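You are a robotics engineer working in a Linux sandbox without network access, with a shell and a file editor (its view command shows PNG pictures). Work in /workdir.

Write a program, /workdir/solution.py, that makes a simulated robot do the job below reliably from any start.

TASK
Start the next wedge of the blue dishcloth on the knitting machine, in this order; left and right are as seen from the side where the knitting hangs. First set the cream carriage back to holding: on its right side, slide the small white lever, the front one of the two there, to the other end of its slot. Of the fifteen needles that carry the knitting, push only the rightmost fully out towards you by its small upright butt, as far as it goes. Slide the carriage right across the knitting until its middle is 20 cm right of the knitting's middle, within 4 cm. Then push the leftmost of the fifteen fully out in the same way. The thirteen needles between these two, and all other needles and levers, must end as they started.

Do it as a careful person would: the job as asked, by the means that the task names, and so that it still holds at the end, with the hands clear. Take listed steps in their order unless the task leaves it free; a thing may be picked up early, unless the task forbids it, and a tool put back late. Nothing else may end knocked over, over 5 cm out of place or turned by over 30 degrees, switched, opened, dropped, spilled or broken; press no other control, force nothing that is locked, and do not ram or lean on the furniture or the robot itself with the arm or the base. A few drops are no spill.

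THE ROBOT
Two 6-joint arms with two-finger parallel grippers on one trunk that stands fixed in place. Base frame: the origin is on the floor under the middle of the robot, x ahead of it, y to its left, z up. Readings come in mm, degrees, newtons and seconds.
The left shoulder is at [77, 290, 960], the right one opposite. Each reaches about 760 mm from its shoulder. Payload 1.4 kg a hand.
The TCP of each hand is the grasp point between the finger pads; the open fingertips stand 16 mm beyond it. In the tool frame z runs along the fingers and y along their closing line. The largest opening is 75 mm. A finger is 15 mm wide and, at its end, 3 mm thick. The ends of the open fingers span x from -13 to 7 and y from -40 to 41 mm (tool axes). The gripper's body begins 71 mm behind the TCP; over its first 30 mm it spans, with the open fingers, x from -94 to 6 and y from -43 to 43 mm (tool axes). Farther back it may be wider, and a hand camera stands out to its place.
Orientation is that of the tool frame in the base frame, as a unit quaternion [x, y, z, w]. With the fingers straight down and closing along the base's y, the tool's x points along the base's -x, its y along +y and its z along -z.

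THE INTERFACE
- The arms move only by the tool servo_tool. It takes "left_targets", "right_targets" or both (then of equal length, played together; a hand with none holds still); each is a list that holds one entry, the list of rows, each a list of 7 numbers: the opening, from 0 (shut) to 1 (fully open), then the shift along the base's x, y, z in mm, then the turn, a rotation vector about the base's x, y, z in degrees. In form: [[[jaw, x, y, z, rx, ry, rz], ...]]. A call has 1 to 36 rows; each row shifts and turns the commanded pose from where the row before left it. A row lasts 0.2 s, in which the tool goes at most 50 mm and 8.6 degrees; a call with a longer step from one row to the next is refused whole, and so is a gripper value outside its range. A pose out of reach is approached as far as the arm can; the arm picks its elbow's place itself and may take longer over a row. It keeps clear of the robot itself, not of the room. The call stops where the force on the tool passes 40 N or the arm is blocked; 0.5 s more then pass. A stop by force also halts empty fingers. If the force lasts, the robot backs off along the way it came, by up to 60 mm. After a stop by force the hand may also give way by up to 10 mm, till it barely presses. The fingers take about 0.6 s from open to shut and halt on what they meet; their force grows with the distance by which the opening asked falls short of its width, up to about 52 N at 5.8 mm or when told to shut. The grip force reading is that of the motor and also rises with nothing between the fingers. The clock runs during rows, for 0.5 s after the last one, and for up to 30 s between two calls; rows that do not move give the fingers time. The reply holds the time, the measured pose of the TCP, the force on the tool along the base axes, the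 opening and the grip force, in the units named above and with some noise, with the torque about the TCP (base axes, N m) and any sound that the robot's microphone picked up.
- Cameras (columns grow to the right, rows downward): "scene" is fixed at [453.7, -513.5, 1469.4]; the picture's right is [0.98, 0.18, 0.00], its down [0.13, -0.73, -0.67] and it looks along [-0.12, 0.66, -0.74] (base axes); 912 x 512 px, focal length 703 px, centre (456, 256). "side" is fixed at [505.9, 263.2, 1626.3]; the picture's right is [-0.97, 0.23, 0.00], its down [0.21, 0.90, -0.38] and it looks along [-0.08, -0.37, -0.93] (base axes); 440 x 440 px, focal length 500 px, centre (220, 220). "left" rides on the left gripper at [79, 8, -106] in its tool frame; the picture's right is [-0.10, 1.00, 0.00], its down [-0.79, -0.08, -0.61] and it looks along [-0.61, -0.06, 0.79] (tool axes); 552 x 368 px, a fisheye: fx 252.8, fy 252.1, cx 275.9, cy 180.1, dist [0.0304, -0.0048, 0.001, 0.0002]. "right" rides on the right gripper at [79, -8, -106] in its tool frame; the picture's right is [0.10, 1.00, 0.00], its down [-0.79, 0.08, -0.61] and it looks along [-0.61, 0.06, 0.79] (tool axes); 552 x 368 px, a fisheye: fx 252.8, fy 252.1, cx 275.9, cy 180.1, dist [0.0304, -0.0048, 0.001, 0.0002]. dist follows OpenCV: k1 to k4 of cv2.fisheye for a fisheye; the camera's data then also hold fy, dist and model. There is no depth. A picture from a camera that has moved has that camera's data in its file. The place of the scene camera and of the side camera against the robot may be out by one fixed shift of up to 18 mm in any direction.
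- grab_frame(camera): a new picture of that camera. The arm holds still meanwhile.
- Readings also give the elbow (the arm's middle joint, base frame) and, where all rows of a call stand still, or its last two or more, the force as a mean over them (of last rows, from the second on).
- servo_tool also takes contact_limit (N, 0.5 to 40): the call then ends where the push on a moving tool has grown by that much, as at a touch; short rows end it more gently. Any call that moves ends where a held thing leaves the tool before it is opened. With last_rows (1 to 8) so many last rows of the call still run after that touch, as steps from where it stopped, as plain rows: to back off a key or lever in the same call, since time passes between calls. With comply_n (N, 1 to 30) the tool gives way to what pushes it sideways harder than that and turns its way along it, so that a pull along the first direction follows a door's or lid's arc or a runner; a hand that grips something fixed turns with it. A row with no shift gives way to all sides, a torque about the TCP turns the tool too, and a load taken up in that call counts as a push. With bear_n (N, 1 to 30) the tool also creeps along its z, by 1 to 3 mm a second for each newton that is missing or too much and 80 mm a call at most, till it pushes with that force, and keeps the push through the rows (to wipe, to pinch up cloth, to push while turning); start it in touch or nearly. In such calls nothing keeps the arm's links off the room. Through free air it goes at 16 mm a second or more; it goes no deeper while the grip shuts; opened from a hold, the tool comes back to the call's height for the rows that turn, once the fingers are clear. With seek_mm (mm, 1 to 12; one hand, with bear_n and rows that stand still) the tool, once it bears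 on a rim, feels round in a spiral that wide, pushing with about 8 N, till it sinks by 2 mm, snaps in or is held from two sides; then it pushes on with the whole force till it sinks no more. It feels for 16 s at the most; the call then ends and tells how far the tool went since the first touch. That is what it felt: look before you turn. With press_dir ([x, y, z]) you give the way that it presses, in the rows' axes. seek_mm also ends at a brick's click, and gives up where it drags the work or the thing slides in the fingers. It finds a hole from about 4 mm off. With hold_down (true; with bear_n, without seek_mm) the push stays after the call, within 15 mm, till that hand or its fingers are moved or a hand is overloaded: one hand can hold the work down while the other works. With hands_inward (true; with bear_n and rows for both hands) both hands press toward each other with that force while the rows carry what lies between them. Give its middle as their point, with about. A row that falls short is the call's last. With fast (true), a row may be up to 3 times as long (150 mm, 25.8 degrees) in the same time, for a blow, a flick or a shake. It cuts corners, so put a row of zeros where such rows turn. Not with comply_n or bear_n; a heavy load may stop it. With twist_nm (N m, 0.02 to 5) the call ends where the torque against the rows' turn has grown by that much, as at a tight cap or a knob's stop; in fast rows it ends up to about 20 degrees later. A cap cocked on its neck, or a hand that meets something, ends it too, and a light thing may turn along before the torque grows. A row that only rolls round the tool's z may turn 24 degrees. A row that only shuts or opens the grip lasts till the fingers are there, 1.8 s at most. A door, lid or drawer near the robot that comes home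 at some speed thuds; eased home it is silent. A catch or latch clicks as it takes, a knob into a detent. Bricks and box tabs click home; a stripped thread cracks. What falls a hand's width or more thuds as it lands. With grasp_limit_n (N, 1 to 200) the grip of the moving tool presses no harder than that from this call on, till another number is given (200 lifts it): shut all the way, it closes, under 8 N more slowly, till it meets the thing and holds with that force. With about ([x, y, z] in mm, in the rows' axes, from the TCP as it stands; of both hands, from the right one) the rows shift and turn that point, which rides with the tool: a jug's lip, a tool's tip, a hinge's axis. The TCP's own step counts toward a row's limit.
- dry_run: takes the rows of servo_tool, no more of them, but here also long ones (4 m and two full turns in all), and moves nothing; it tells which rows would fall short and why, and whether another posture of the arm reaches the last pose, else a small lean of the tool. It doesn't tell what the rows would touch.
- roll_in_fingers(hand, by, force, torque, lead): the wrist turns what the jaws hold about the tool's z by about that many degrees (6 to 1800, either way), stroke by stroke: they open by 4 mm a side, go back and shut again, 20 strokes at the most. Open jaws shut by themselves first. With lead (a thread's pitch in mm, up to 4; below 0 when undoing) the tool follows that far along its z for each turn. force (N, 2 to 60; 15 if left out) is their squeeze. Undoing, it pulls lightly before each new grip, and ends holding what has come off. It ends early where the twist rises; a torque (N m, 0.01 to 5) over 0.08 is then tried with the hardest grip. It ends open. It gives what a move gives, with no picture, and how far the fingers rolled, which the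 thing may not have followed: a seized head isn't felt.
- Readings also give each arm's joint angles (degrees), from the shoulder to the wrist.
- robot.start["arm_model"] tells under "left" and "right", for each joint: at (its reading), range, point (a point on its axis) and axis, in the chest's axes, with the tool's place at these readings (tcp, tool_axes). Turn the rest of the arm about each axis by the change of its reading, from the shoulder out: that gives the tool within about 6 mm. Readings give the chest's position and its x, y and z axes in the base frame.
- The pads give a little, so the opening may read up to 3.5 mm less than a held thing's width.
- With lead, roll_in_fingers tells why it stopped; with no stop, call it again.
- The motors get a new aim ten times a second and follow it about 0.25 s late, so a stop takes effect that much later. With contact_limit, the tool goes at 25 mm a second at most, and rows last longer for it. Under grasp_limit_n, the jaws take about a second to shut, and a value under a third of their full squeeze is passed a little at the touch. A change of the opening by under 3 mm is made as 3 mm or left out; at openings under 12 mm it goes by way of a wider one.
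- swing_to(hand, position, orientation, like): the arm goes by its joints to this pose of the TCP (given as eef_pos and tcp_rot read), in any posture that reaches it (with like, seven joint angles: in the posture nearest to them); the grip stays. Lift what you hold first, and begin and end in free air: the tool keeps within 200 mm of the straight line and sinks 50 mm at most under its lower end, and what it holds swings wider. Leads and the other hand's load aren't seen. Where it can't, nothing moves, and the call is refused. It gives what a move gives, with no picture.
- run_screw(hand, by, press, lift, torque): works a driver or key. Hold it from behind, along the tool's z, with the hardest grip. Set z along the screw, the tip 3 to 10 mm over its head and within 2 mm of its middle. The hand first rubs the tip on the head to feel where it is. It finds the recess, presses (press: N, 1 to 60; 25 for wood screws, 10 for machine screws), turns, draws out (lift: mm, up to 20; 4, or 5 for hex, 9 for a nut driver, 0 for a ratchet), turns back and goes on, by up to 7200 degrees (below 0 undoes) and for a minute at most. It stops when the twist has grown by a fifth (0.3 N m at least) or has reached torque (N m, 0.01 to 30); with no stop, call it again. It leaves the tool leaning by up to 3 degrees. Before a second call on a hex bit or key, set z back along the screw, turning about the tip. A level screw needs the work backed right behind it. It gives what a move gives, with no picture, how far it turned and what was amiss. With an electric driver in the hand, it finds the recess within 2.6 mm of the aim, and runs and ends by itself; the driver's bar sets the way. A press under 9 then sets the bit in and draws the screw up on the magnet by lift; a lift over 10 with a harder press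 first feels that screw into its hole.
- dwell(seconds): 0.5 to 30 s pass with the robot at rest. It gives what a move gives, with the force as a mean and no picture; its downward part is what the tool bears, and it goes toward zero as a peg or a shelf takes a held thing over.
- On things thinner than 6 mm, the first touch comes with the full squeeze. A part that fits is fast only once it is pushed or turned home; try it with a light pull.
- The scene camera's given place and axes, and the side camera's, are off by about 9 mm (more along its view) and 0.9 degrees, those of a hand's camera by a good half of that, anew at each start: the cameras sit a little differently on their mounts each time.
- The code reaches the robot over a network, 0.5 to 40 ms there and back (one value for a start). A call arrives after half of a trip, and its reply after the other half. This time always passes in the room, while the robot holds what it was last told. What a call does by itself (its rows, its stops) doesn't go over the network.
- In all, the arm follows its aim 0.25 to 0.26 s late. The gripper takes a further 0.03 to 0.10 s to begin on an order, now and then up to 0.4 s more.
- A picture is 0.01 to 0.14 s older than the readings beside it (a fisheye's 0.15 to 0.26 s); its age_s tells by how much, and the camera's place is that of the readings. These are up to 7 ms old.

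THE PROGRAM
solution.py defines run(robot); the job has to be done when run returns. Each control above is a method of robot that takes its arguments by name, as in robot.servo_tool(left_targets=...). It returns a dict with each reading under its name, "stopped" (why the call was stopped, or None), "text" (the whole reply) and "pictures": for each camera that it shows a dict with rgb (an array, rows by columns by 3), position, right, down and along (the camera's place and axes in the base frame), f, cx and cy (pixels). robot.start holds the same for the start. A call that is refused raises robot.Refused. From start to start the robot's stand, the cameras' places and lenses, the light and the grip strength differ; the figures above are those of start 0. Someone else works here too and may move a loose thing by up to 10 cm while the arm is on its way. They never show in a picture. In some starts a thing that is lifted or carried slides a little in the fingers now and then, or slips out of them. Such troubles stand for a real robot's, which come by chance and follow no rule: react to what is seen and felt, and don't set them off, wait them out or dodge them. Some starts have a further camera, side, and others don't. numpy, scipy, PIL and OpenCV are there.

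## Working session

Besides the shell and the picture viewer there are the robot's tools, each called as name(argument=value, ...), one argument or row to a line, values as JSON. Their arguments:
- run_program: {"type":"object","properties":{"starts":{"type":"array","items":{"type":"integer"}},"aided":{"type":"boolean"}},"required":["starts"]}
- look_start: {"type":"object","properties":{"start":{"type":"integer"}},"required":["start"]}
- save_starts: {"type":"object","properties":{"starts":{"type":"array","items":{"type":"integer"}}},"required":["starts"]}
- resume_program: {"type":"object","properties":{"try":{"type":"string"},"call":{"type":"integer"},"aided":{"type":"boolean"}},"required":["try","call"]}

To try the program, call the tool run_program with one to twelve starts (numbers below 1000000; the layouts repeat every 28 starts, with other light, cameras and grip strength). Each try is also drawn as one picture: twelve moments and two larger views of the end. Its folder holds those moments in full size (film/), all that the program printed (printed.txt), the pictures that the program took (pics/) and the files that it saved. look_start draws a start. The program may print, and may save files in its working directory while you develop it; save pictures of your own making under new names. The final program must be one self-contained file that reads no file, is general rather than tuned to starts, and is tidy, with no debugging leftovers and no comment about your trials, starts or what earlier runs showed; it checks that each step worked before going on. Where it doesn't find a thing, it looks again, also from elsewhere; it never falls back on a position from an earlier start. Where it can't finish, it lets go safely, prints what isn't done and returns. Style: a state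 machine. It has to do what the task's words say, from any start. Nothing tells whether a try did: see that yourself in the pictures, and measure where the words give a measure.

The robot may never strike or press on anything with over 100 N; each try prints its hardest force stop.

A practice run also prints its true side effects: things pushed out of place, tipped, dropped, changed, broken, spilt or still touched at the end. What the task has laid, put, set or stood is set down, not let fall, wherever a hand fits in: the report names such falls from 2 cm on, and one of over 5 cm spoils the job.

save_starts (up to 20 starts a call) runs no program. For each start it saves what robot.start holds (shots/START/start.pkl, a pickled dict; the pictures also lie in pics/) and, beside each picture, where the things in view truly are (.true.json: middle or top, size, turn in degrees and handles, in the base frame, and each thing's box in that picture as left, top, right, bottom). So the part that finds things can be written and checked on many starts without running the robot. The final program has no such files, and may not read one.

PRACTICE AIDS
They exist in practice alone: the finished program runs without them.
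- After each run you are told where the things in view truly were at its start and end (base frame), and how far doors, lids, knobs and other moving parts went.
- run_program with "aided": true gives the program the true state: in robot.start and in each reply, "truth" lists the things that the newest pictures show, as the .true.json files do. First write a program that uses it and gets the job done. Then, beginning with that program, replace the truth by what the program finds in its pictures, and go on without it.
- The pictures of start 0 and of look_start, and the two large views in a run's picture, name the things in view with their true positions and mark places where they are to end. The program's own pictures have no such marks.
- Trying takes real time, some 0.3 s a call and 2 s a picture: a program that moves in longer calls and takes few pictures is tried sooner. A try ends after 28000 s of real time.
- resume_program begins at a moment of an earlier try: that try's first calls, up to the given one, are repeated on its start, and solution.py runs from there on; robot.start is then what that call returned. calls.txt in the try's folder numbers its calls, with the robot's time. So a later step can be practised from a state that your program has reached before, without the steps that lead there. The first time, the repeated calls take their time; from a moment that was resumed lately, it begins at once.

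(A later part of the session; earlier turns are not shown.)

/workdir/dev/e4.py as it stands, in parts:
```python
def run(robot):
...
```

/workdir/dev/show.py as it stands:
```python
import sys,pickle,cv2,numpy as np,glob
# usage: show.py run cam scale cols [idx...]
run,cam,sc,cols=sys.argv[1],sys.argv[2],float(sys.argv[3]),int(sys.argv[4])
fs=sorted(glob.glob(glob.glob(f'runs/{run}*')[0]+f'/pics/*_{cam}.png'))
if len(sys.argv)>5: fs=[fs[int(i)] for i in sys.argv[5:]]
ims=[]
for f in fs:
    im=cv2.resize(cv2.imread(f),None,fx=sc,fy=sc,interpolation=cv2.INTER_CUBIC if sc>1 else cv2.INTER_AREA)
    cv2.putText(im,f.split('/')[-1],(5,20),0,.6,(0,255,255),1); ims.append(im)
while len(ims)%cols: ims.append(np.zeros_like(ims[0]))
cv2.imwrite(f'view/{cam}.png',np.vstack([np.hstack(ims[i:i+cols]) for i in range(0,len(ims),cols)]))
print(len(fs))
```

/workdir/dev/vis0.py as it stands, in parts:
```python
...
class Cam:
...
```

run_program(
  starts=[2,3,9,12,15,17],
  aided=true,
)

```text
start 2: the program ran to its end; ended at 37 s after 34 calls; force stops 0; side effects: none; picture: runs/006_start2/film.png
truly, at the start (base frame, mm): right hold lever middle [524.0, 147.0, 805.0], slid to 13.0 (shut 0.0, open 13.0); first left needle middle [533.0, -47.0, 795.0], slid to 22.2 (shut 0.0, open 70.0); carriage middle [494.0, 226.0, 813.0], slid to -276.0 (shut -440.0, open 440.0); fifteenth left needle middle [533.0, 44.0, 795.0], slid to 22.5 (shut 0.0, open 70.0); stitch dial middle [501.0, 226.0, 834.0], turned to 120.0 degrees (shut 0.0, open 240.0); knitting middle [457.0, -2.0, 756.0], its own corners [[449.0, 25.0, 718.0], [458.0, -53.0, 745.0], [458.0, -50.0, 781.0], [458.0, 46.0, 781.0]], 20% lying open; second left needle middle [533.0, -40.0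, 795.0], slid to 22.2 (shut 0.0, open 70.0); third left needle middle [533.0, -34.0, 795.0], slid to 22.2 (shut 0.0, open 70.0); carriage handle middle [537.0, 226.0, 861.0], turned to 0.0 degrees (shut 0.0, open 80.0); fourth left needle middle [533.0, -27.0, 795.0], slid to 22.2 (shut 0.0, open 70.0); twelfth right needle middle [556.0, -125.0, 795.0], slid to 0.0 (shut 0.0, open 70.0); thirteenth right needle middle [556.0, -131.0, 795.0], slid to 0.0 (shut 0.0, open 70.0); eleventh right needle middle [556.0, -118.0, 795.0], slid to 0.0 (shut 0.0, open 70.0); fourteenth right needle middle [556.0, -138.0, 795.0], slid to 0.0 (shut 0.0, open 70.0); tenth right needle middle [556.0, -112.0, 795.0], slid to 0.0 (shut 0.0, open 70.0); fifteenth right needle middle [556.0, -144.0, 795.0], slid to 0.0 (shut 0.0, open 70.0)
truly, at the end (base frame, mm): right hold lever middle [524.0, 147.0, 805.0], slid to 13.0 (shut 0.0, open 13.0); first left needle middle [533.0, -47.0, 795.0], slid to 22.2 (shut 0.0, open 70.0); carriage middle [494.0, 226.0, 813.0], slid to -276.0 (shut -440.0, open 440.0); fifteenth left needle middle [533.0, 44.0, 795.0], slid to 22.5 (shut 0.0, open 70.0); seventy-second left needle middle [556.0, 415.0, 795.0], slid to 0.0 (shut 0.0, open 70.0); seventy-third left needle middle [556.0, 421.0, 795.0], slid to 0.0 (shut 0.0, open 70.0); seventy-first left needle middle [556.0, 408.0, 795.0], slid to 0.0 (shut 0.0, open 70.0); seventy-fourth left needle middle [556.0, 428.0, 795.0], slid to 0.0 (shut 0.0, open 70.0); seventieth left needle middle [556.0, 402.0, 795.0], slid to 0.0 (shut 0.0, open 70.0); seventy-fifth left needle middle [556.0, 434.0, 795.0], slid to 0.0 (shut 0.0, open 70.0); sixty-ninth left needle middle [556.0, 395.0, 795.0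], slid to 0.0 (shut 0.0, open 70.0); sixty-eighth left needle middle [556.0, 389.0, 795.0], slid to 0.0 (shut 0.0, open 70.0); sixty-seventh left needle middle [556.0, 382.0, 795.0], slid to 0.0 (shut 0.0, open 70.0); sixty-sixth left needle middle [556.0, 376.0, 795.0], slid to 0.0 (shut 0.0, open 70.0); sixty-fifth left needle middle [556.0, 369.0, 795.0], slid to 0.0 (shut 0.0, open 70.0); left hold lever middle [537.0, 304.0, 805.0], slid to 0.0 (shut 0.0, open 13.0)
truly, parts that move: right hold lever slides from 0 (shut) to 13 (open) mm: 13 at the start, 13 to 13 on the way, 13 at the end; first left needle slides from 0 (shut) to 70 (open) mm: 22.2 at the start, 22.2 to 22.2 on the way, 22.2 at the end; carriage slides from -440 (shut) to 440 (open) mm: -276 at the start, -276 to -276 on the way, -276 at the end; fifteenth left needle slides from 0 (shut) to 70 (open) mm: 22.5 at the start, 22.5 to 22.5 on the way, 22.5 at the end; stitch dial turns from 0 (shut) to 240 (open) degrees: 120 at the start, 120 to 120 on the way, 120 at the end; second left needle slides from 0 (shut) to 70 (open) mm: 22.2 at the start, 22.2 to 22.2 on the way, 22.2 at the end; third left needle slides from 0 (shut) to 70 (open) mm: 22.2 at the start, 22.2 to 22.2 on the way, 22.2 at the end; carriage handle turns from 0 (shut) to 80 (open) degrees: 0 at the start, 0 to 0 on the way, 0 at the end
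O [570.   -46.75 795.  ]

start 3: the program ran to its end; ended at 36 s after 34 calls; force stops 0; side effects: none; picture: runs/006_start3/film.png
truly, at the start (base frame, mm): carriage middle [544.0, 226.0, 813.0], slid to -276.0 (shut -440.0, open 440.0); knitting middle [507.0, -2.0, 756.0], its own corners [[499.0, 25.0, 718.0], [508.0, -53.0, 745.0], [508.0, -50.0, 781.0], [508.0, 46.0, 781.0]], 20% lying open; cast-on comb middle [506.0, -30.0, 720.0], turned -90.0 degrees; comb's hanging weight middle [508.0, -35.0, 668.0], turned -99.0 degrees; counter trip lever middle [676.0, -141.0, 813.0], turned to 0.0 degrees (shut 0.0, open 62.0); yarn over the mast middle [631.0, 35.0, 1200.0]; sixty-eighth left needle middle [606.0, 389.0, 795.0], slid to 0.0 (shut 0.0, open 70.0); sixty-seventh left needle middle [606.0, 382.0, 795.0], slid to 0.0 (shut 0.0, open 70.0); stitch dial middle [551.0, 226.0, 834.0], turned to 120.0 degrees (shut 0.0, open 240.0); sixty-fifth left needle middle [606.0, 369.0, 795.0], slid to 0.0 (shut 0.0, open 70.0); left hold lever middle [587.0, 304.0, 805.0], slid to 0.0 (shut 0.0, open 13.0); sixty-fourth left needle middle [606.0, 363.0, 795.0], slid to 0.0 (shut 0.0, open 70.0); sixty-third left needle middle [606.0, 356.0, 795.0], slid to 0.0 (shut 0.0, open 70.0); sixty-second left needle middle [606.0, 350.0, 795.0], slid to 0.0 (shut 0.0, open 70.0); sixty-first left needle middle [606.0, 343.0, 795.0], slid to 0.0 (shut 0.0, open 70.0); left slip lever middle [613.0, 324.0, 816.0], slid to 0.0 (shut 0.0, open 13.0)
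truly, at the end (base frame, mm): right hold lever middle [574.0, 147.0, 805.0], slid to 13.0 (shut 0.0, open 13.0); carriage middle [544.0, 226.0, 813.0], slid to -276.0 (shut -440.0, open 440.0); seventy-first left needle middle [606.0, 408.0, 795.0], slid to 0.0 (shut 0.0, open 70.0); seventy-second left needle middle [606.0, 415.0, 795.0], slid to 0.0 (shut 0.0, open 70.0); seventieth left needle middle [606.0, 402.0, 795.0], slid to 0.0 (shut 0.0, open 70.0); seventy-third left needle middle [606.0, 421.0, 795.0], slid to 0.0 (shut 0.0, open 70.0); sixty-ninth left needle middle [606.0, 395.0, 795.0], slid to 0.0 (shut 0.0, open 70.0); seventy-fourth left needle middle [606.0, 428.0, 795.0], slid to 0.0 (shut 0.0, open 70.0); sixty-eighth left needle middle [606.0, 389.0, 795.0], slid to 0.0 (shut 0.0, open 70.0); seventy-fifth left needle middle [606.0, 434.0, 795.0], slid to 0.0 (shut 0.0, open 70.0); sixty-seventh left needle middle [606.0, 382.0, 795.0], slid to 0.0 (shut 0.0, open 70.0); sixty-sixth left needle middle [606.0, 376.0, 795.0], slid to 0.0 (shut 0.0, open 70.0); left hold lever middle [587.0, 304.0, 805.0], slid to 0.0 (shut 0.0, open 13.0); sixty-fifth left needle middle [606.0, 369.0, 795.0], slid to 0.0 (shut 0.0, open 70.0); sixty-fourth left needle middle [606.0, 363.0, 795.0], slid to 0.0 (shut 0.0, open 70.0); sixty-third left needle middle [606.0, 356.0, 795.0], slid to 0.0 (shut 0.0, open 70.0)
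truly, parts that move: carriage slides from -440 (shut) to 440 (open) mm: -276 at the start, -276 to -276 on the way, -276 at the end; counter trip lever turns from 0 (shut) to 62 (open) degrees: 0 at the start, 0 to 0 on the way, 0 at the end; sixty-eighth left needle slides from 0 (shut) to 70 (open) mm: 0 at the start, 0 to 0 on the way, 0 at the end; sixty-seventh left needle slides from 0 (shut) to 70 (open) mm: 0 at the start, 0 to 0 on the way, 0 at the end; stitch dial turns from 0 (shut) to 240 (open) degrees: 120 at the start, 120 to 120 on the way, 120 at the end; sixty-fifth left needle slides from 0 (shut) to 70 (open) mm: 0 at the start, 0 to 0 on the way, 0 at the end; left hold lever slides from 0 (shut) to 13 (open) mm: 0 at the start, 0 to 0 on the way, 0 at the end; sixty-fourth left needle slides from 0 (shut) to 70 (open) mm: 0 at the start, 0 to 0 on the way, 0 at the end
O [620.   -46.75 795.  ]

start 9: the program ran to its end; ended at 37 s after 34 calls; force stops 0; side effects: none; picture: runs/006_start9/film.png
truly, at the start (base frame, mm): right hold lever middle [574.0, 147.0, 805.0], slid to 13.0 (shut 0.0, open 13.0); first left needle middle [583.0, -47.0, 795.0], slid to 22.2 (shut 0.0, open 70.0); carriage middle [544.0, 226.0, 813.0], slid to -276.0 (shut -440.0, open 440.0); knitting middle [507.0, -2.0, 756.0], its own corners [[499.0, 25.0, 718.0], [508.0, -53.0, 745.0], [508.0, -50.0, 781.0], [508.0, 46.0, 781.0]], 20% lying open; stitch dial middle [551.0, 226.0, 834.0], turned to 120.0 degrees (shut 0.0, open 240.0); cast-on comb middle [506.0, -30.0, 720.0], turned -90.0 degrees; fourth left needle middle [583.0, -27.0, 795.0], slid to 22.2 (shut 0.0, open 70.0); sixth left needle middle [583.0, -14.0, 795.0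], slid to 22.2 (shut 0.0, open 70.0); seventh left needle middle [583.0, -8.0, 795.0], slid to 22.2 (shut 0.0, open 70.0); tenth right needle middle [606.0, -112.0, 795.0], slid to 0.0 (shut 0.0, open 70.0); ninth right needle middle [606.0, -105.0, 795.0], slid to 0.0 (shut 0.0, open 70.0); eleventh right needle middle [606.0, -118.0, 795.0], slid to 0.0 (shut 0.0, open 70.0); eighth right needle middle [606.0, -99.0, 795.0], slid to 0.0 (shut 0.0, open 70.0); twelfth right needle middle [606.0, -125.0, 795.0], slid to 0.0 (shut 0.0, open 70.0); carriage handle middle [587.0, 226.0, 861.0], turned to 0.0 degrees (shut 0.0, open 80.0); thirteenth right needle middle [606.0, -131.0, 795.0], slid to 0.0 (shut 0.0, open 70.0)
truly, at the end (base frame, mm): right hold lever middle [574.0, 147.0, 805.0], slid to 13.0 (shut 0.0, open 13.0); first left needle middle [583.0, -47.0, 795.0], slid to 22.2 (shut 0.0, open 70.0); carriage middle [544.0, 226.0, 813.0], slid to -276.0 (shut -440.0, open 440.0); seventy-first left needle middle [606.0, 408.0, 795.0], slid to 0.0 (shut 0.0, open 70.0); seventieth left needle middle [606.0, 402.0, 795.0], slid to 0.0 (shut 0.0, open 70.0); seventy-second left needle middle [606.0, 415.0, 795.0], slid to 0.0 (shut 0.0, open 70.0); sixty-ninth left needle middle [606.0, 395.0, 795.0], slid to 0.0 (shut 0.0, open 70.0); seventy-third left needle middle [606.0, 421.0, 795.0], slid to 0.0 (shut 0.0, open 70.0); sixty-eighth left needle middle [606.0, 389.0, 795.0], slid to 0.0 (shut 0.0, open 70.0); left hold lever middle [587.0, 304.0, 805.0], slid to 0.0 (shut 0.0, open 13.0); seventy-fourth left needle middle [606.0, 428.0, 795.0], slid to 0.0 (shut 0.0, open 70.0); sixty-seventh left needle middle [606.0, 382.0, 795.0], slid to 0.0 (shut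 0.0, open 70.0); seventy-fifth left needle middle [606.0, 434.0, 795.0], slid to 0.0 (shut 0.0, open 70.0); sixty-sixth left needle middle [606.0, 376.0, 795.0], slid to 0.0 (shut 0.0, open 70.0); sixty-fifth left needle middle [606.0, 369.0, 795.0], slid to 0.0 (shut 0.0, open 70.0); sixty-fourth left needle middle [606.0, 363.0, 795.0], slid to 0.0 (shut 0.0, open 70.0)
truly, parts that move: right hold lever slides from 0 (shut) to 13 (open) mm: 13 at the start, 13 to 13 on the way, 13 at the end; first left needle slides from 0 (shut) to 70 (open) mm: 22.2 at the start, 22.2 to 22.2 on the way, 22.2 at the end; carriage slides from -440 (shut) to 440 (open) mm: -276 at the start, -276 to -276 on the way, -276 at the end; stitch dial turns from 0 (shut) to 240 (open) degrees: 120 at the start, 120 to 120 on the way, 120 at the end; fourth left needle slides from 0 (shut) to 70 (open) mm: 22.2 at the start, 22.2 to 22.2 on the way, 22.2 at the end; sixth left needle slides from 0 (shut) to 70 (open) mm: 22.2 at the start, 22.2 to 22.2 on the way, 22.2 at the end; seventh left needle slides from 0 (shut) to 70 (open) mm: 22.2 at the start, 22.2 to 22.2 on the way, 22.2 at the end; tenth right needle slides from 0 (shut) to 70 (open) mm: 0 at the start, 0 to 0 on the way, 0 at the end
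O [620.   -46.75 795.  ]

start 12: the program ran to its end; ended at 37 s after 34 calls; force stops 0; side effects: none; picture: runs/006_start12/film.png
truly, at the start (base frame, mm): right hold lever middle [574.0, 147.0, 805.0], slid to 13.0 (shut 0.0, open 13.0); first left needle middle [583.0, -47.0, 795.0], slid to 22.2 (shut 0.0, open 70.0); carriage middle [544.0, 226.0, 813.0], slid to -276.0 (shut -440.0, open 440.0); fifteenth left needle middle [583.0, 44.0, 795.0], slid to 22.5 (shut 0.0, open 70.0); knitting middle [507.0, -2.0, 756.0], its own corners [[499.0, 25.0, 718.0], [508.0, -53.0, 745.0], [508.0, -50.0, 781.0], [508.0, 46.0, 781.0]], 20% lying open; stitch dial middle [551.0, 226.0, 834.0], turned to 120.0 degrees (shut 0.0, open 240.0); cast-on comb middle [506.0, -30.0, 720.0], turned -90.0 degrees; second left needle middle [583.0, -40.0, 795.0], slid to 22.2 (shut 0.0, open 70.0); third left needle middle [583.0, -34.0, 795.0], slid to 22.2 (shut 0.0, open 70.0); fourth left needle middle [583.0, -27.0, 795.0], slid to 22.2 (shut 0.0, open 70.0); fifth left needle middle [583.0, -21.0, 795.0], slid to 22.2 (shut 0.0, open 70.0); sixth left needle middle [583.0, -14.0, 795.0], slid to 22.2 (shut 0.0, open 70.0); seventh left needle middle [583.0, -8.0, 795.0], slid to 22.2 (shut 0.0, open 70.0); ninth right needle middle [606.0, -105.0, 795.0], slid to 0.0 (shut 0.0, open 70.0); eighth right needle middle [606.0, -99.0, 795.0], slid to 0.0 (shut 0.0, open 70.0); seventh right needle middle [606.0, -92.0, 795.0], slid to 0.0 (shut 0.0, open 70.0)
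truly, at the end (base frame, mm): right hold lever middle [574.0, 147.0, 805.0], slid to 13.0 (shut 0.0, open 13.0); first left needle middle [583.0, -47.0, 795.0], slid to 22.2 (shut 0.0, open 70.0); carriage middle [544.0, 226.0, 813.0], slid to -276.0 (shut -440.0, open 440.0); fifteenth left needle middle [583.0, 44.0, 795.0], slid to 22.5 (shut 0.0, open 70.0); seventieth left needle middle [606.0, 402.0, 795.0], slid to 0.0 (shut 0.0, open 70.0); seventy-first left needle middle [606.0, 408.0, 795.0], slid to 0.0 (shut 0.0, open 70.0); sixty-ninth left needle middle [606.0, 395.0, 795.0], slid to 0.0 (shut 0.0, open 70.0); seventy-second left needle middle [606.0, 415.0, 795.0], slid to 0.0 (shut 0.0, open 70.0); sixty-eighth left needle middle [606.0, 389.0, 795.0], slid to 0.0 (shut 0.0, open 70.0); seventy-third left needle middle [606.0, 421.0, 795.0], slid to 0.0 (shut 0.0, open 70.0); left hold lever middle [587.0, 305.0, 805.0], slid to 0.0 (shut 0.0, open 13.0); sixty-seventh left needle middle [606.0, 382.0, 795.0], slid to 0.0 (shut 0.0, open 70.0); seventy-fourth left needle middle [606.0, 428.0, 795.0], slid to 0.0 (shut 0.0, open 70.0); sixty-sixth left needle middle [606.0, 376.0, 795.0], slid to 0.0 (shut 0.0, open 70.0); seventy-fifth left needle middle [606.0, 434.0, 795.0], slid to 0.0 (shut 0.0, open 70.0); sixty-fifth left needle middle [606.0, 369.0, 795.0], slid to 0.0 (shut 0.0, open 70.0)
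truly, parts that move: right hold lever slides from 0 (shut) to 13 (open) mm: 13 at the start, 13 to 13 on the way, 13 at the end; first left needle slides from 0 (shut) to 70 (open) mm: 22.2 at the start, 22.2 to 22.2 on the way, 22.2 at the end; carriage slides from -440 (shut) to 440 (open) mm: -276 at the start, -276 to -276 on the way, -276 at the end; fifteenth left needle slides from 0 (shut) to 70 (open) mm: 22.5 at the start, 22.5 to 22.5 on the way, 22.5 at the end; stitch dial turns from 0 (shut) to 240 (open) degrees: 120 at the start, 120 to 120 on the way, 120 at the end; second left needle slides from 0 (shut) to 70 (open) mm: 22.2 at the start, 22.2 to 22.2 on the way, 22.2 at the end; third left needle slides from 0 (shut) to 70 (open) mm: 22.2 at the start, 22.2 to 22.2 on the way, 22.2 at the end; fourth left needle slides from 0 (shut) to 70 (open) mm: 22.2 at the start, 22.2 to 22.2 on the way, 22.2 at the end
O [620.   -46.75 795.  ]

start 15: the program ran to its end; ended at 36 s after 34 calls; force stops 0; side effects: none; picture: runs/006_start15/film.png
truly, at the start (base frame, mm): right hold lever middle [574.0, 147.0, 805.0], slid to 13.0 (shut 0.0, open 13.0); first left needle middle [583.0, -47.0, 795.0], slid to 22.2 (shut 0.0, open 70.0); carriage middle [544.0, 226.0, 813.0], slid to -276.0 (shut -440.0, open 440.0); fifteenth left needle middle [583.0, 44.0, 795.0], slid to 22.5 (shut 0.0, open 70.0); knitting middle [507.0, -2.0, 756.0], its own corners [[499.0, 25.0, 718.0], [508.0, -53.0, 745.0], [508.0, -50.0, 781.0], [508.0, 46.0, 781.0]], 20% lying open; cast-on comb middle [506.0, -30.0, 720.0], turned -90.0 degrees; second left needle middle [583.0, -40.0, 795.0], slid to 22.2 (shut 0.0, open 70.0); third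 left needle middle [583.0, -34.0, 795.0], slid to 22.2 (shut 0.0, open 70.0); fourteenth right needle middle [606.0, -138.0, 795.0], slid to 0.0 (shut 0.0, open 70.0); thirteenth right needle middle [606.0, -131.0, 795.0], slid to 0.0 (shut 0.0, open 70.0); twelfth right needle middle [606.0, -125.0, 795.0], slid to 0.0 (shut 0.0, open 70.0); eleventh right needle middle [606.0, -118.0, 795.0], slid to 0.0 (shut 0.0, open 70.0); fourth left needle middle [583.0, -27.0, 795.0], slid to 22.2 (shut 0.0, open 70.0); tenth right needle middle [606.0, -112.0, 795.0], slid to 0.0 (shut 0.0, open 70.0); ninth right needle middle [606.0, -105.0, 795.0], slid to 0.0 (shut 0.0, open 70.0); eighth right needle middle [606.0, -99.0, 795.0], slid to 0.0 (shut 0.0, open 70.0)
truly, at the end (base frame, mm): right hold lever middle [574.0, 147.0, 805.0], slid to 13.0 (shut 0.0, open 13.0); first left needle middle [583.0, -47.0, 795.0], slid to 22.2 (shut 0.0, open 70.0); carriage middle [544.0, 226.0, 813.0], slid to -276.0 (shut -440.0, open 440.0); fifteenth left needle middle [583.0, 44.0, 795.0], slid to 22.5 (shut 0.0, open 70.0); left hold lever middle [587.0, 304.0, 805.0], slid to 0.0 (shut 0.0, open 13.0); seventieth left needle middle [606.0, 402.0, 795.0], slid to 0.0 (shut 0.0, open 70.0); sixty-ninth left needle middle [606.0, 395.0, 795.0], slid to 0.0 (shut 0.0, open 70.0); seventy-first left needle middle [606.0, 408.0, 795.0], slid to 0.0 (shut 0.0, open 70.0); sixty-eighth left needle middle [606.0, 389.0, 795.0], slid to 0.0 (shut 0.0, open 70.0); seventy-second left needle middle [606.0, 415.0, 795.0], slid to 0.0 (shut 0.0, open 70.0); sixty-seventh left needle middle [606.0, 382.0, 795.0], slid to 0.0 (shut 0.0, open 70.0); seventy-third left needle middle [606.0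, 421.0, 795.0], slid to 0.0 (shut 0.0, open 70.0); sixty-sixth left needle middle [606.0, 376.0, 795.0], slid to 0.0 (shut 0.0, open 70.0); seventy-fourth left needle middle [606.0, 428.0, 795.0], slid to 0.0 (shut 0.0, open 70.0); sixty-fifth left needle middle [606.0, 369.0, 795.0], slid to 0.0 (shut 0.0, open 70.0); seventy-fifth left needle middle [606.0, 434.0, 795.0], slid to 0.0 (shut 0.0, open 70.0)
truly, parts that move: right hold lever slides from 0 (shut) to 13 (open) mm: 13 at the start, 13 to 13 on the way, 13 at the end; first left needle slides from 0 (shut) to 70 (open) mm: 22.2 at the start, 22.2 to 22.2 on the way, 22.2 at the end; carriage slides from -440 (shut) to 440 (open) mm: -276 at the start, -276 to -276 on the way, -276 at the end; fifteenth left needle slides from 0 (shut) to 70 (open) mm: 22.5 at the start, 22.5 to 22.5 on the way, 22.5 at the end; second left needle slides from 0 (shut) to 70 (open) mm: 22.2 at the start, 22.2 to 22.2 on the way, 22.2 at the end; third left needle slides from 0 (shut) to 70 (open) mm: 22.2 at the start, 22.2 to 22.2 on the way, 22.2 at the end; fourteenth right needle slides from 0 (shut) to 70 (open) mm: 0 at the start, 0 to 0 on the way, 0 at the end; thirteenth right needle slides from 0 (shut) to 70 (open) mm: 0 at the start, 0 to 0 on the way, 0 at the end
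O [620.   -46.75 795.  ]

start 17: the program ran to its end; ended at 36 s after 34 calls; force stops 0; side effects: none; picture: runs/006_start17/film.png
truly, at the start (base frame, mm): right hold lever middle [524.0, 147.0, 805.0], slid to 13.0 (shut 0.0, open 13.0); first left needle middle [533.0, -47.0, 795.0], slid to 22.2 (shut 0.0, open 70.0); carriage middle [494.0, 226.0, 813.0], slid to -276.0 (shut -440.0, open 440.0); knitting middle [457.0, -2.0, 756.0], its own corners [[449.0, 25.0, 718.0], [458.0, -53.0, 745.0], [458.0, -50.0, 781.0], [458.0, 46.0, 781.0]], 20% lying open; cast-on comb middle [456.0, -30.0, 720.0], turned -90.0 degrees; left hold lever middle [537.0, 304.0, 805.0], slid to 0.0 (shut 0.0, open 13.0); eighth right needle middle [556.0, -99.0, 795.0], slid to 0.0 (shut 0.0, open 70.0); ninth right needle middle [556.0, -105.0, 795.0], slid to 0.0 (shut 0.0, open 70.0); seventh right needle middle [556.0, -92.0, 795.0], slid to 0.0 (shut 0.0, open 70.0); tenth right needle middle [556.0, -112.0, 795.0], slid to 0.0 (shut 0.0, open 70.0); sixth right needle middle [556.0, -86.0, 795.0], slid to 0.0 (shut 0.0, open 70.0); eleventh right needle middle [556.0, -118.0, 795.0], slid to 0.0 (shut 0.0, open 70.0); fifth right needle middle [556.0, -79.0, 795.0], slid to 0.0 (shut 0.0, open 70.0); twelfth right needle middle [556.0, -125.0, 795.0], slid to 0.0 (shut 0.0, open 70.0); fourth right needle middle [556.0, -73.0, 795.0], slid to 0.0 (shut 0.0, open 70.0); thirteenth right needle middle [556.0, -131.0, 795.0], slid to 0.0 (shut 0.0, open 70.0)
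truly, at the end (base frame, mm): right hold lever middle [524.0, 147.0, 805.0], slid to 13.0 (shut 0.0, open 13.0); first left needle middle [533.0, -47.0, 795.0], slid to 22.2 (shut 0.0, open 70.0); carriage middle [494.0, 226.0, 813.0], slid to -276.0 (shut -440.0, open 440.0); left hold lever middle [537.0, 304.0, 805.0], slid to 0.0 (shut 0.0, open 13.0); seventieth left needle middle [556.0, 402.0, 795.0], slid to 0.0 (shut 0.0, open 70.0); sixty-ninth left needle middle [556.0, 395.0, 795.0], slid to 0.0 (shut 0.0, open 70.0); seventy-first left needle middle [556.0, 408.0, 795.0], slid to 0.0 (shut 0.0, open 70.0); sixty-eighth left needle middle [556.0, 389.0, 795.0], slid to 0.0 (shut 0.0, open 70.0); seventy-second left needle middle [556.0, 415.0, 795.0], slid to 0.0 (shut 0.0, open 70.0); sixty-seventh left needle middle [556.0, 382.0, 795.0], slid to 0.0 (shut 0.0, open 70.0); seventy-third left needle middle [556.0, 421.0, 795.0], slid to 0.0 (shut 0.0, open 70.0); sixty-sixth left needle middle [556.0, 376.0, 795.0], slid to 0.0 (shut 0.0, open 70.0); seventy-fourth left needle middle [556.0, 428.0, 795.0], slid to 0.0 (shut 0.0, open 70.0); sixty-fifth left needle middle [556.0, 369.0, 795.0], slid to 0.0 (shut 0.0, open 70.0); seventy-fifth left needle middle [556.0, 434.0, 795.0], slid to 0.0 (shut 0.0, open 70.0); sixty-fourth left needle middle [556.0, 363.0, 795.0], slid to 0.0 (shut 0.0, open 70.0)
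truly, parts that move: right hold lever slides from 0 (shut) to 13 (open) mm: 13 at the start, 13 to 13 on the way, 13 at the end; first left needle slides from 0 (shut) to 70 (open) mm: 22.2 at the start, 22.2 to 22.2 on the way, 22.2 at the end; carriage slides from -440 (shut) to 440 (open) mm: -276 at the start, -276 to -276 on the way, -276 at the end; left hold lever slides from 0 (shut) to 13 (open) mm: 0 at the start, 0 to 0 on the way, 0 at the end; eighth right needle slides from 0 (shut) to 70 (open) mm: 0 at the start, 0 to 0 on the way, 0 at the end; ninth right needle slides from 0 (shut) to 70 (open) mm: 0 at the start, 0 to 0 on the way, 0 at the end; seventh right needle slides from 0 (shut) to 70 (open) mm: 0 at the start, 0 to 0 on the way, 0 at the end; tenth right needle slides from 0 (shut) to 70 (open) mm: 0 at the start, 0 to 0 on the way, 0 at the end
O [570.   -46.75 795.  ]
```

```bash
cd /workdir; python dev/show.py 006_start2 left 1 3 1 2 3 4 5 6;python dev/show.py 006_start15 right 1 3
```

```text
6
9
```

View /workdir/view/left.png

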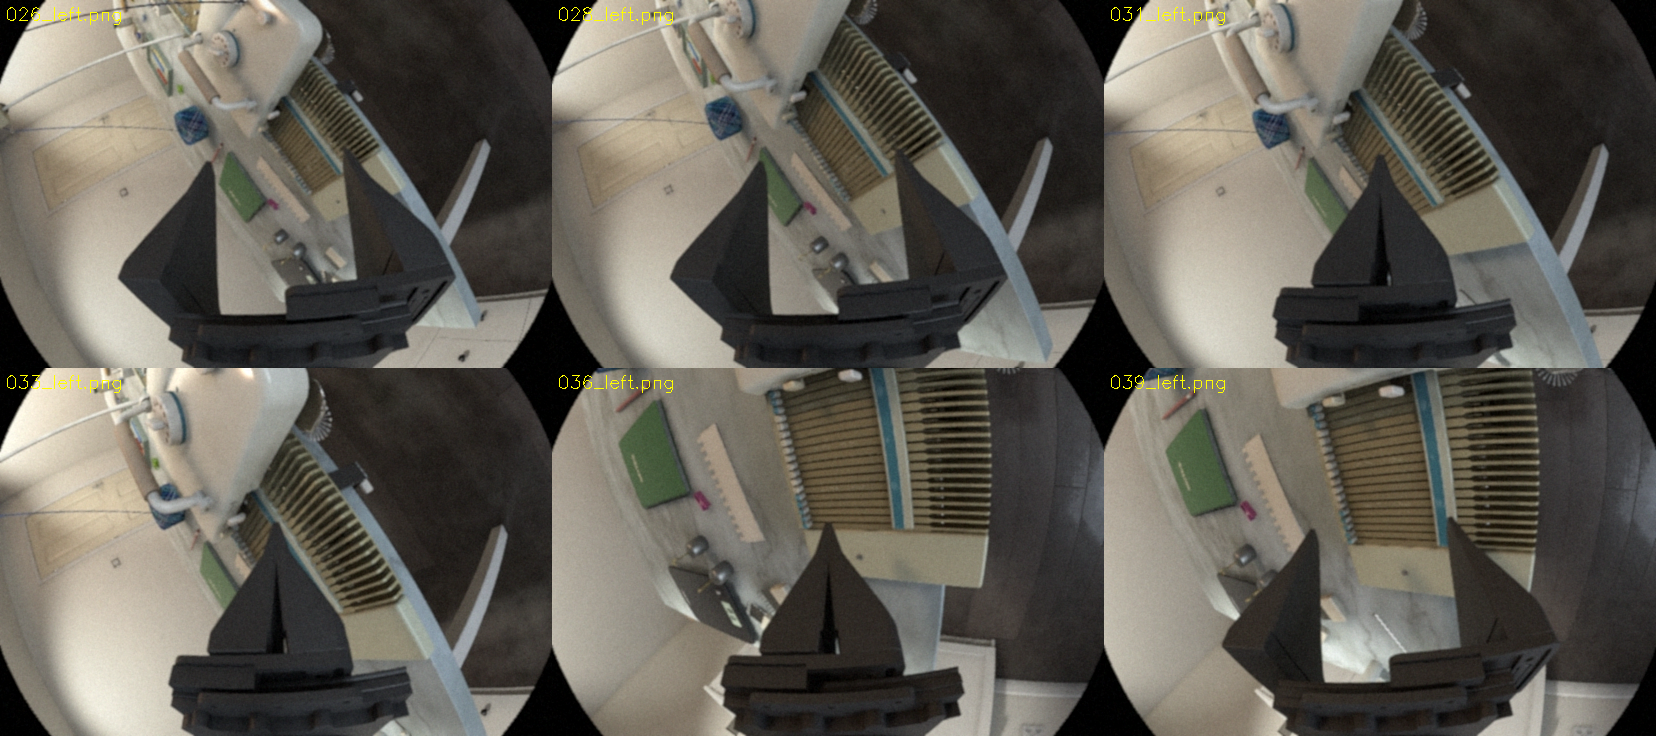

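View /workdir/view/right.png

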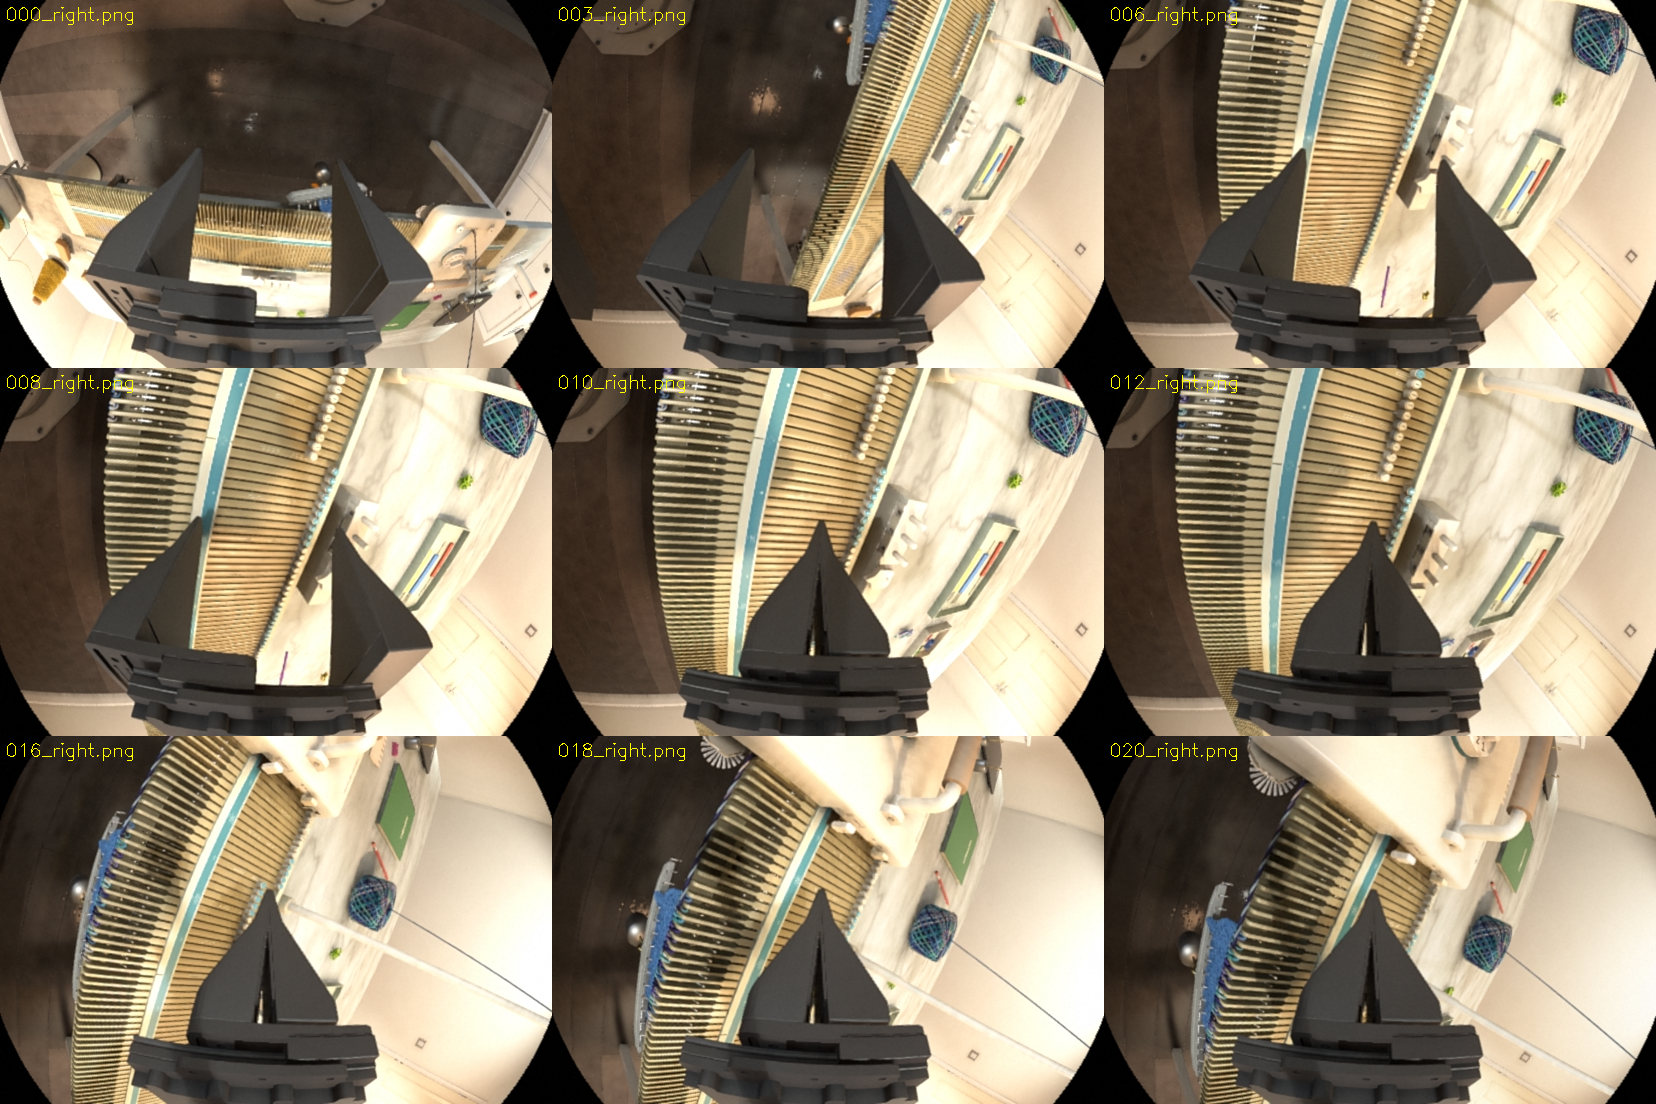

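```bash
cd /workdir; cat > dev/data.py <<'E'
exec(open('dev/base.py').read());exec(open('dev/vis0.py').read())
import glob
def load(run):
    L=pickle.load(open(f'runs/{run}/log.pkl','rb'));out=[];last=None
    for e in L:
        if e[0]=='rows':last=e[4]
        elif e[0]=='pic' and e[1] in('left','right'):
            h=e[1];out.append(dict(h=h,tag=e[2],pic=e[3]['pictures'][h],w=last[h+'_width'],p=np.array(last[h+'_eef_pos']),R=Rot.from_quat(last[h+'_tcp_rot']).as_matrix()))
    return out
OS=[np.array([620,-46.75,795]),np.array([570,3.25,795]),np.array([570,-46.75,795])]
def Oof(run): return OS[int(run.split('start')[1])%28%3]
RUNS=[f'006_start{s}' for s in(2,3,9,12,15,17)]
E
cat > dev/an10.py <<'E'
exec(open('dev/data.py').read())
ims=[]
for r in RUNS:
    D=load(r)
    print(r,[(d['w']) for d in D])
    for d in D[1:4]:
        c=Cam(d['pic']);print(((c.p-d['p'])@d['R']).round(2),(c.R@d['R']).round(3).ravel().tolist())
    a=np.max([d['pic']['rgb'] for d in D if d['h']=='right' and d['w']<5],0)
    ims.append(cv2.resize(a[130:320,185:365,::-1],None,fx=3,fy=3,interpolation=cv2.INTER_CUBIC))
cv2.imwrite('view/a.png',np.vstack([np.hstack(ims[i:i+3]) for i in range(0,6,3)]))
E
python dev/an10.py
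```

```text
006_start2 [74.9, 74.9, 74.9, 0.0, 0.0, 0.0, 0.0, 0.0, 74.9, 74.9, 0.0, 0.0, 0.0, 74.9]
[  78.7   -7.5 -105.8] [0.099, 0.995, 0.001, -0.785, 0.079, -0.614, -0.611, 0.059, 0.789]
[  79.1   -7.4 -106. ] [0.098, 0.995, 0.001, -0.787, 0.079, -0.612, -0.609, 0.059, 0.791]
[  78.6   -7.4 -106. ] [0.097, 0.995, 0.0, -0.787, 0.077, -0.612, -0.609, 0.059, 0.791]
006_start3 [75.0, 75.0, 75.0, 0.0, 0.0, 0.0, 0.0, 0.0, 75.0, 75.0, 0.0, 0.0, 0.0, 75.0]
[  78.8   -8.7 -106.5] [0.1, 0.995, 0.0, -0.787, 0.079, -0.611, -0.608, 0.061, 0.791]
[  79.    -8.5 -106.5] [0.097, 0.995, 0.0, -0.787, 0.077, -0.612, -0.609, 0.059, 0.791]
[  78.7   -8.8 -106.5] [0.098, 0.995, -0.0, -0.788, 0.077, -0.611, -0.608, 0.06, 0.792]
006_start9 [75.0, 75.0, 75.0, 0.0, 0.0, 0.0, 0.0, 0.0, 75.0, 75.0, 0.0, 0.0, 0.0, 74.8]
[  78.6   -7.3 -105.7] [0.096, 0.995, -0.001, -0.789, 0.076, -0.61, -0.607, 0.059, 0.793]
[  79.3   -7.4 -105.6] [0.096, 0.995, -0.003, -0.788, 0.074, -0.611, -0.608, 0.06, 0.791]
[  79.2   -7.3 -105.6] [0.097, 0.995, 0.0, -0.788, 0.077, -0.611, -0.608, 0.059, 0.792]
006_start12 [75.0, 75.0, 75.0, 0.0, 0.0, 0.0, 0.0, 0.0, 75.0, 75.0, 0.0, 0.0, 0.0, 74.9]
[  80.2   -8.2 -106.1] [0.097, 0.995, 0.001, -0.787, 0.077, -0.612, -0.609, 0.059, 0.791]
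[  80.4   -8.1 -106.1] [0.096, 0.995, -0.0, -0.788, 0.076, -0.611, -0.608, 0.059, 0.792]
[  80.6   -8.1 -106.1] [0.096, 0.995, 0.002, -0.787, 0.077, -0.612, -0.609, 0.057, 0.791]
006_start15 [75.0, 75.0, 75.0, 0.0, 0.0, 0.0, 0.0, 0.0, 75.0, 75.0, 0.0, 0.0, 0.0, 75.0]
[  79.7   -6.8 -105.3] [0.098, 0.995, 0.001, -0.787, 0.078, -0.612, -0.61, 0.059, 0.791]
[  79.5   -6.9 -105.6] [0.098, 0.995, -0.0, -0.788, 0.077, -0.611, -0.608, 0.06, 0.791]
[  79.2   -6.8 -105.5] [0.1, 0.995, 0.001, -0.788, 0.08, -0.61, -0.607, 0.06, 0.792]
006_start17 [75.0, 75.0, 75.0, 0.0, 0.0, 0.0, 0.0, 0.0, 75.0, 75.0, 0.0, 0.0, 0.0, 74.9]
[  79.    -7.5 -105.6] [0.099, 0.995, 0.002, -0.787, 0.079, -0.612, -0.609, 0.059, 0.791]
[  79.1   -7.1 -105.6] [0.097, 0.995, 0.002, -0.787, 0.078, -0.612, -0.609, 0.058, 0.791]
[  79.2   -7.  -105.5] [0.097, 0.995, 0.002, -0.787, 0.077, -0.612, -0.61, 0.058, 0.79]
```

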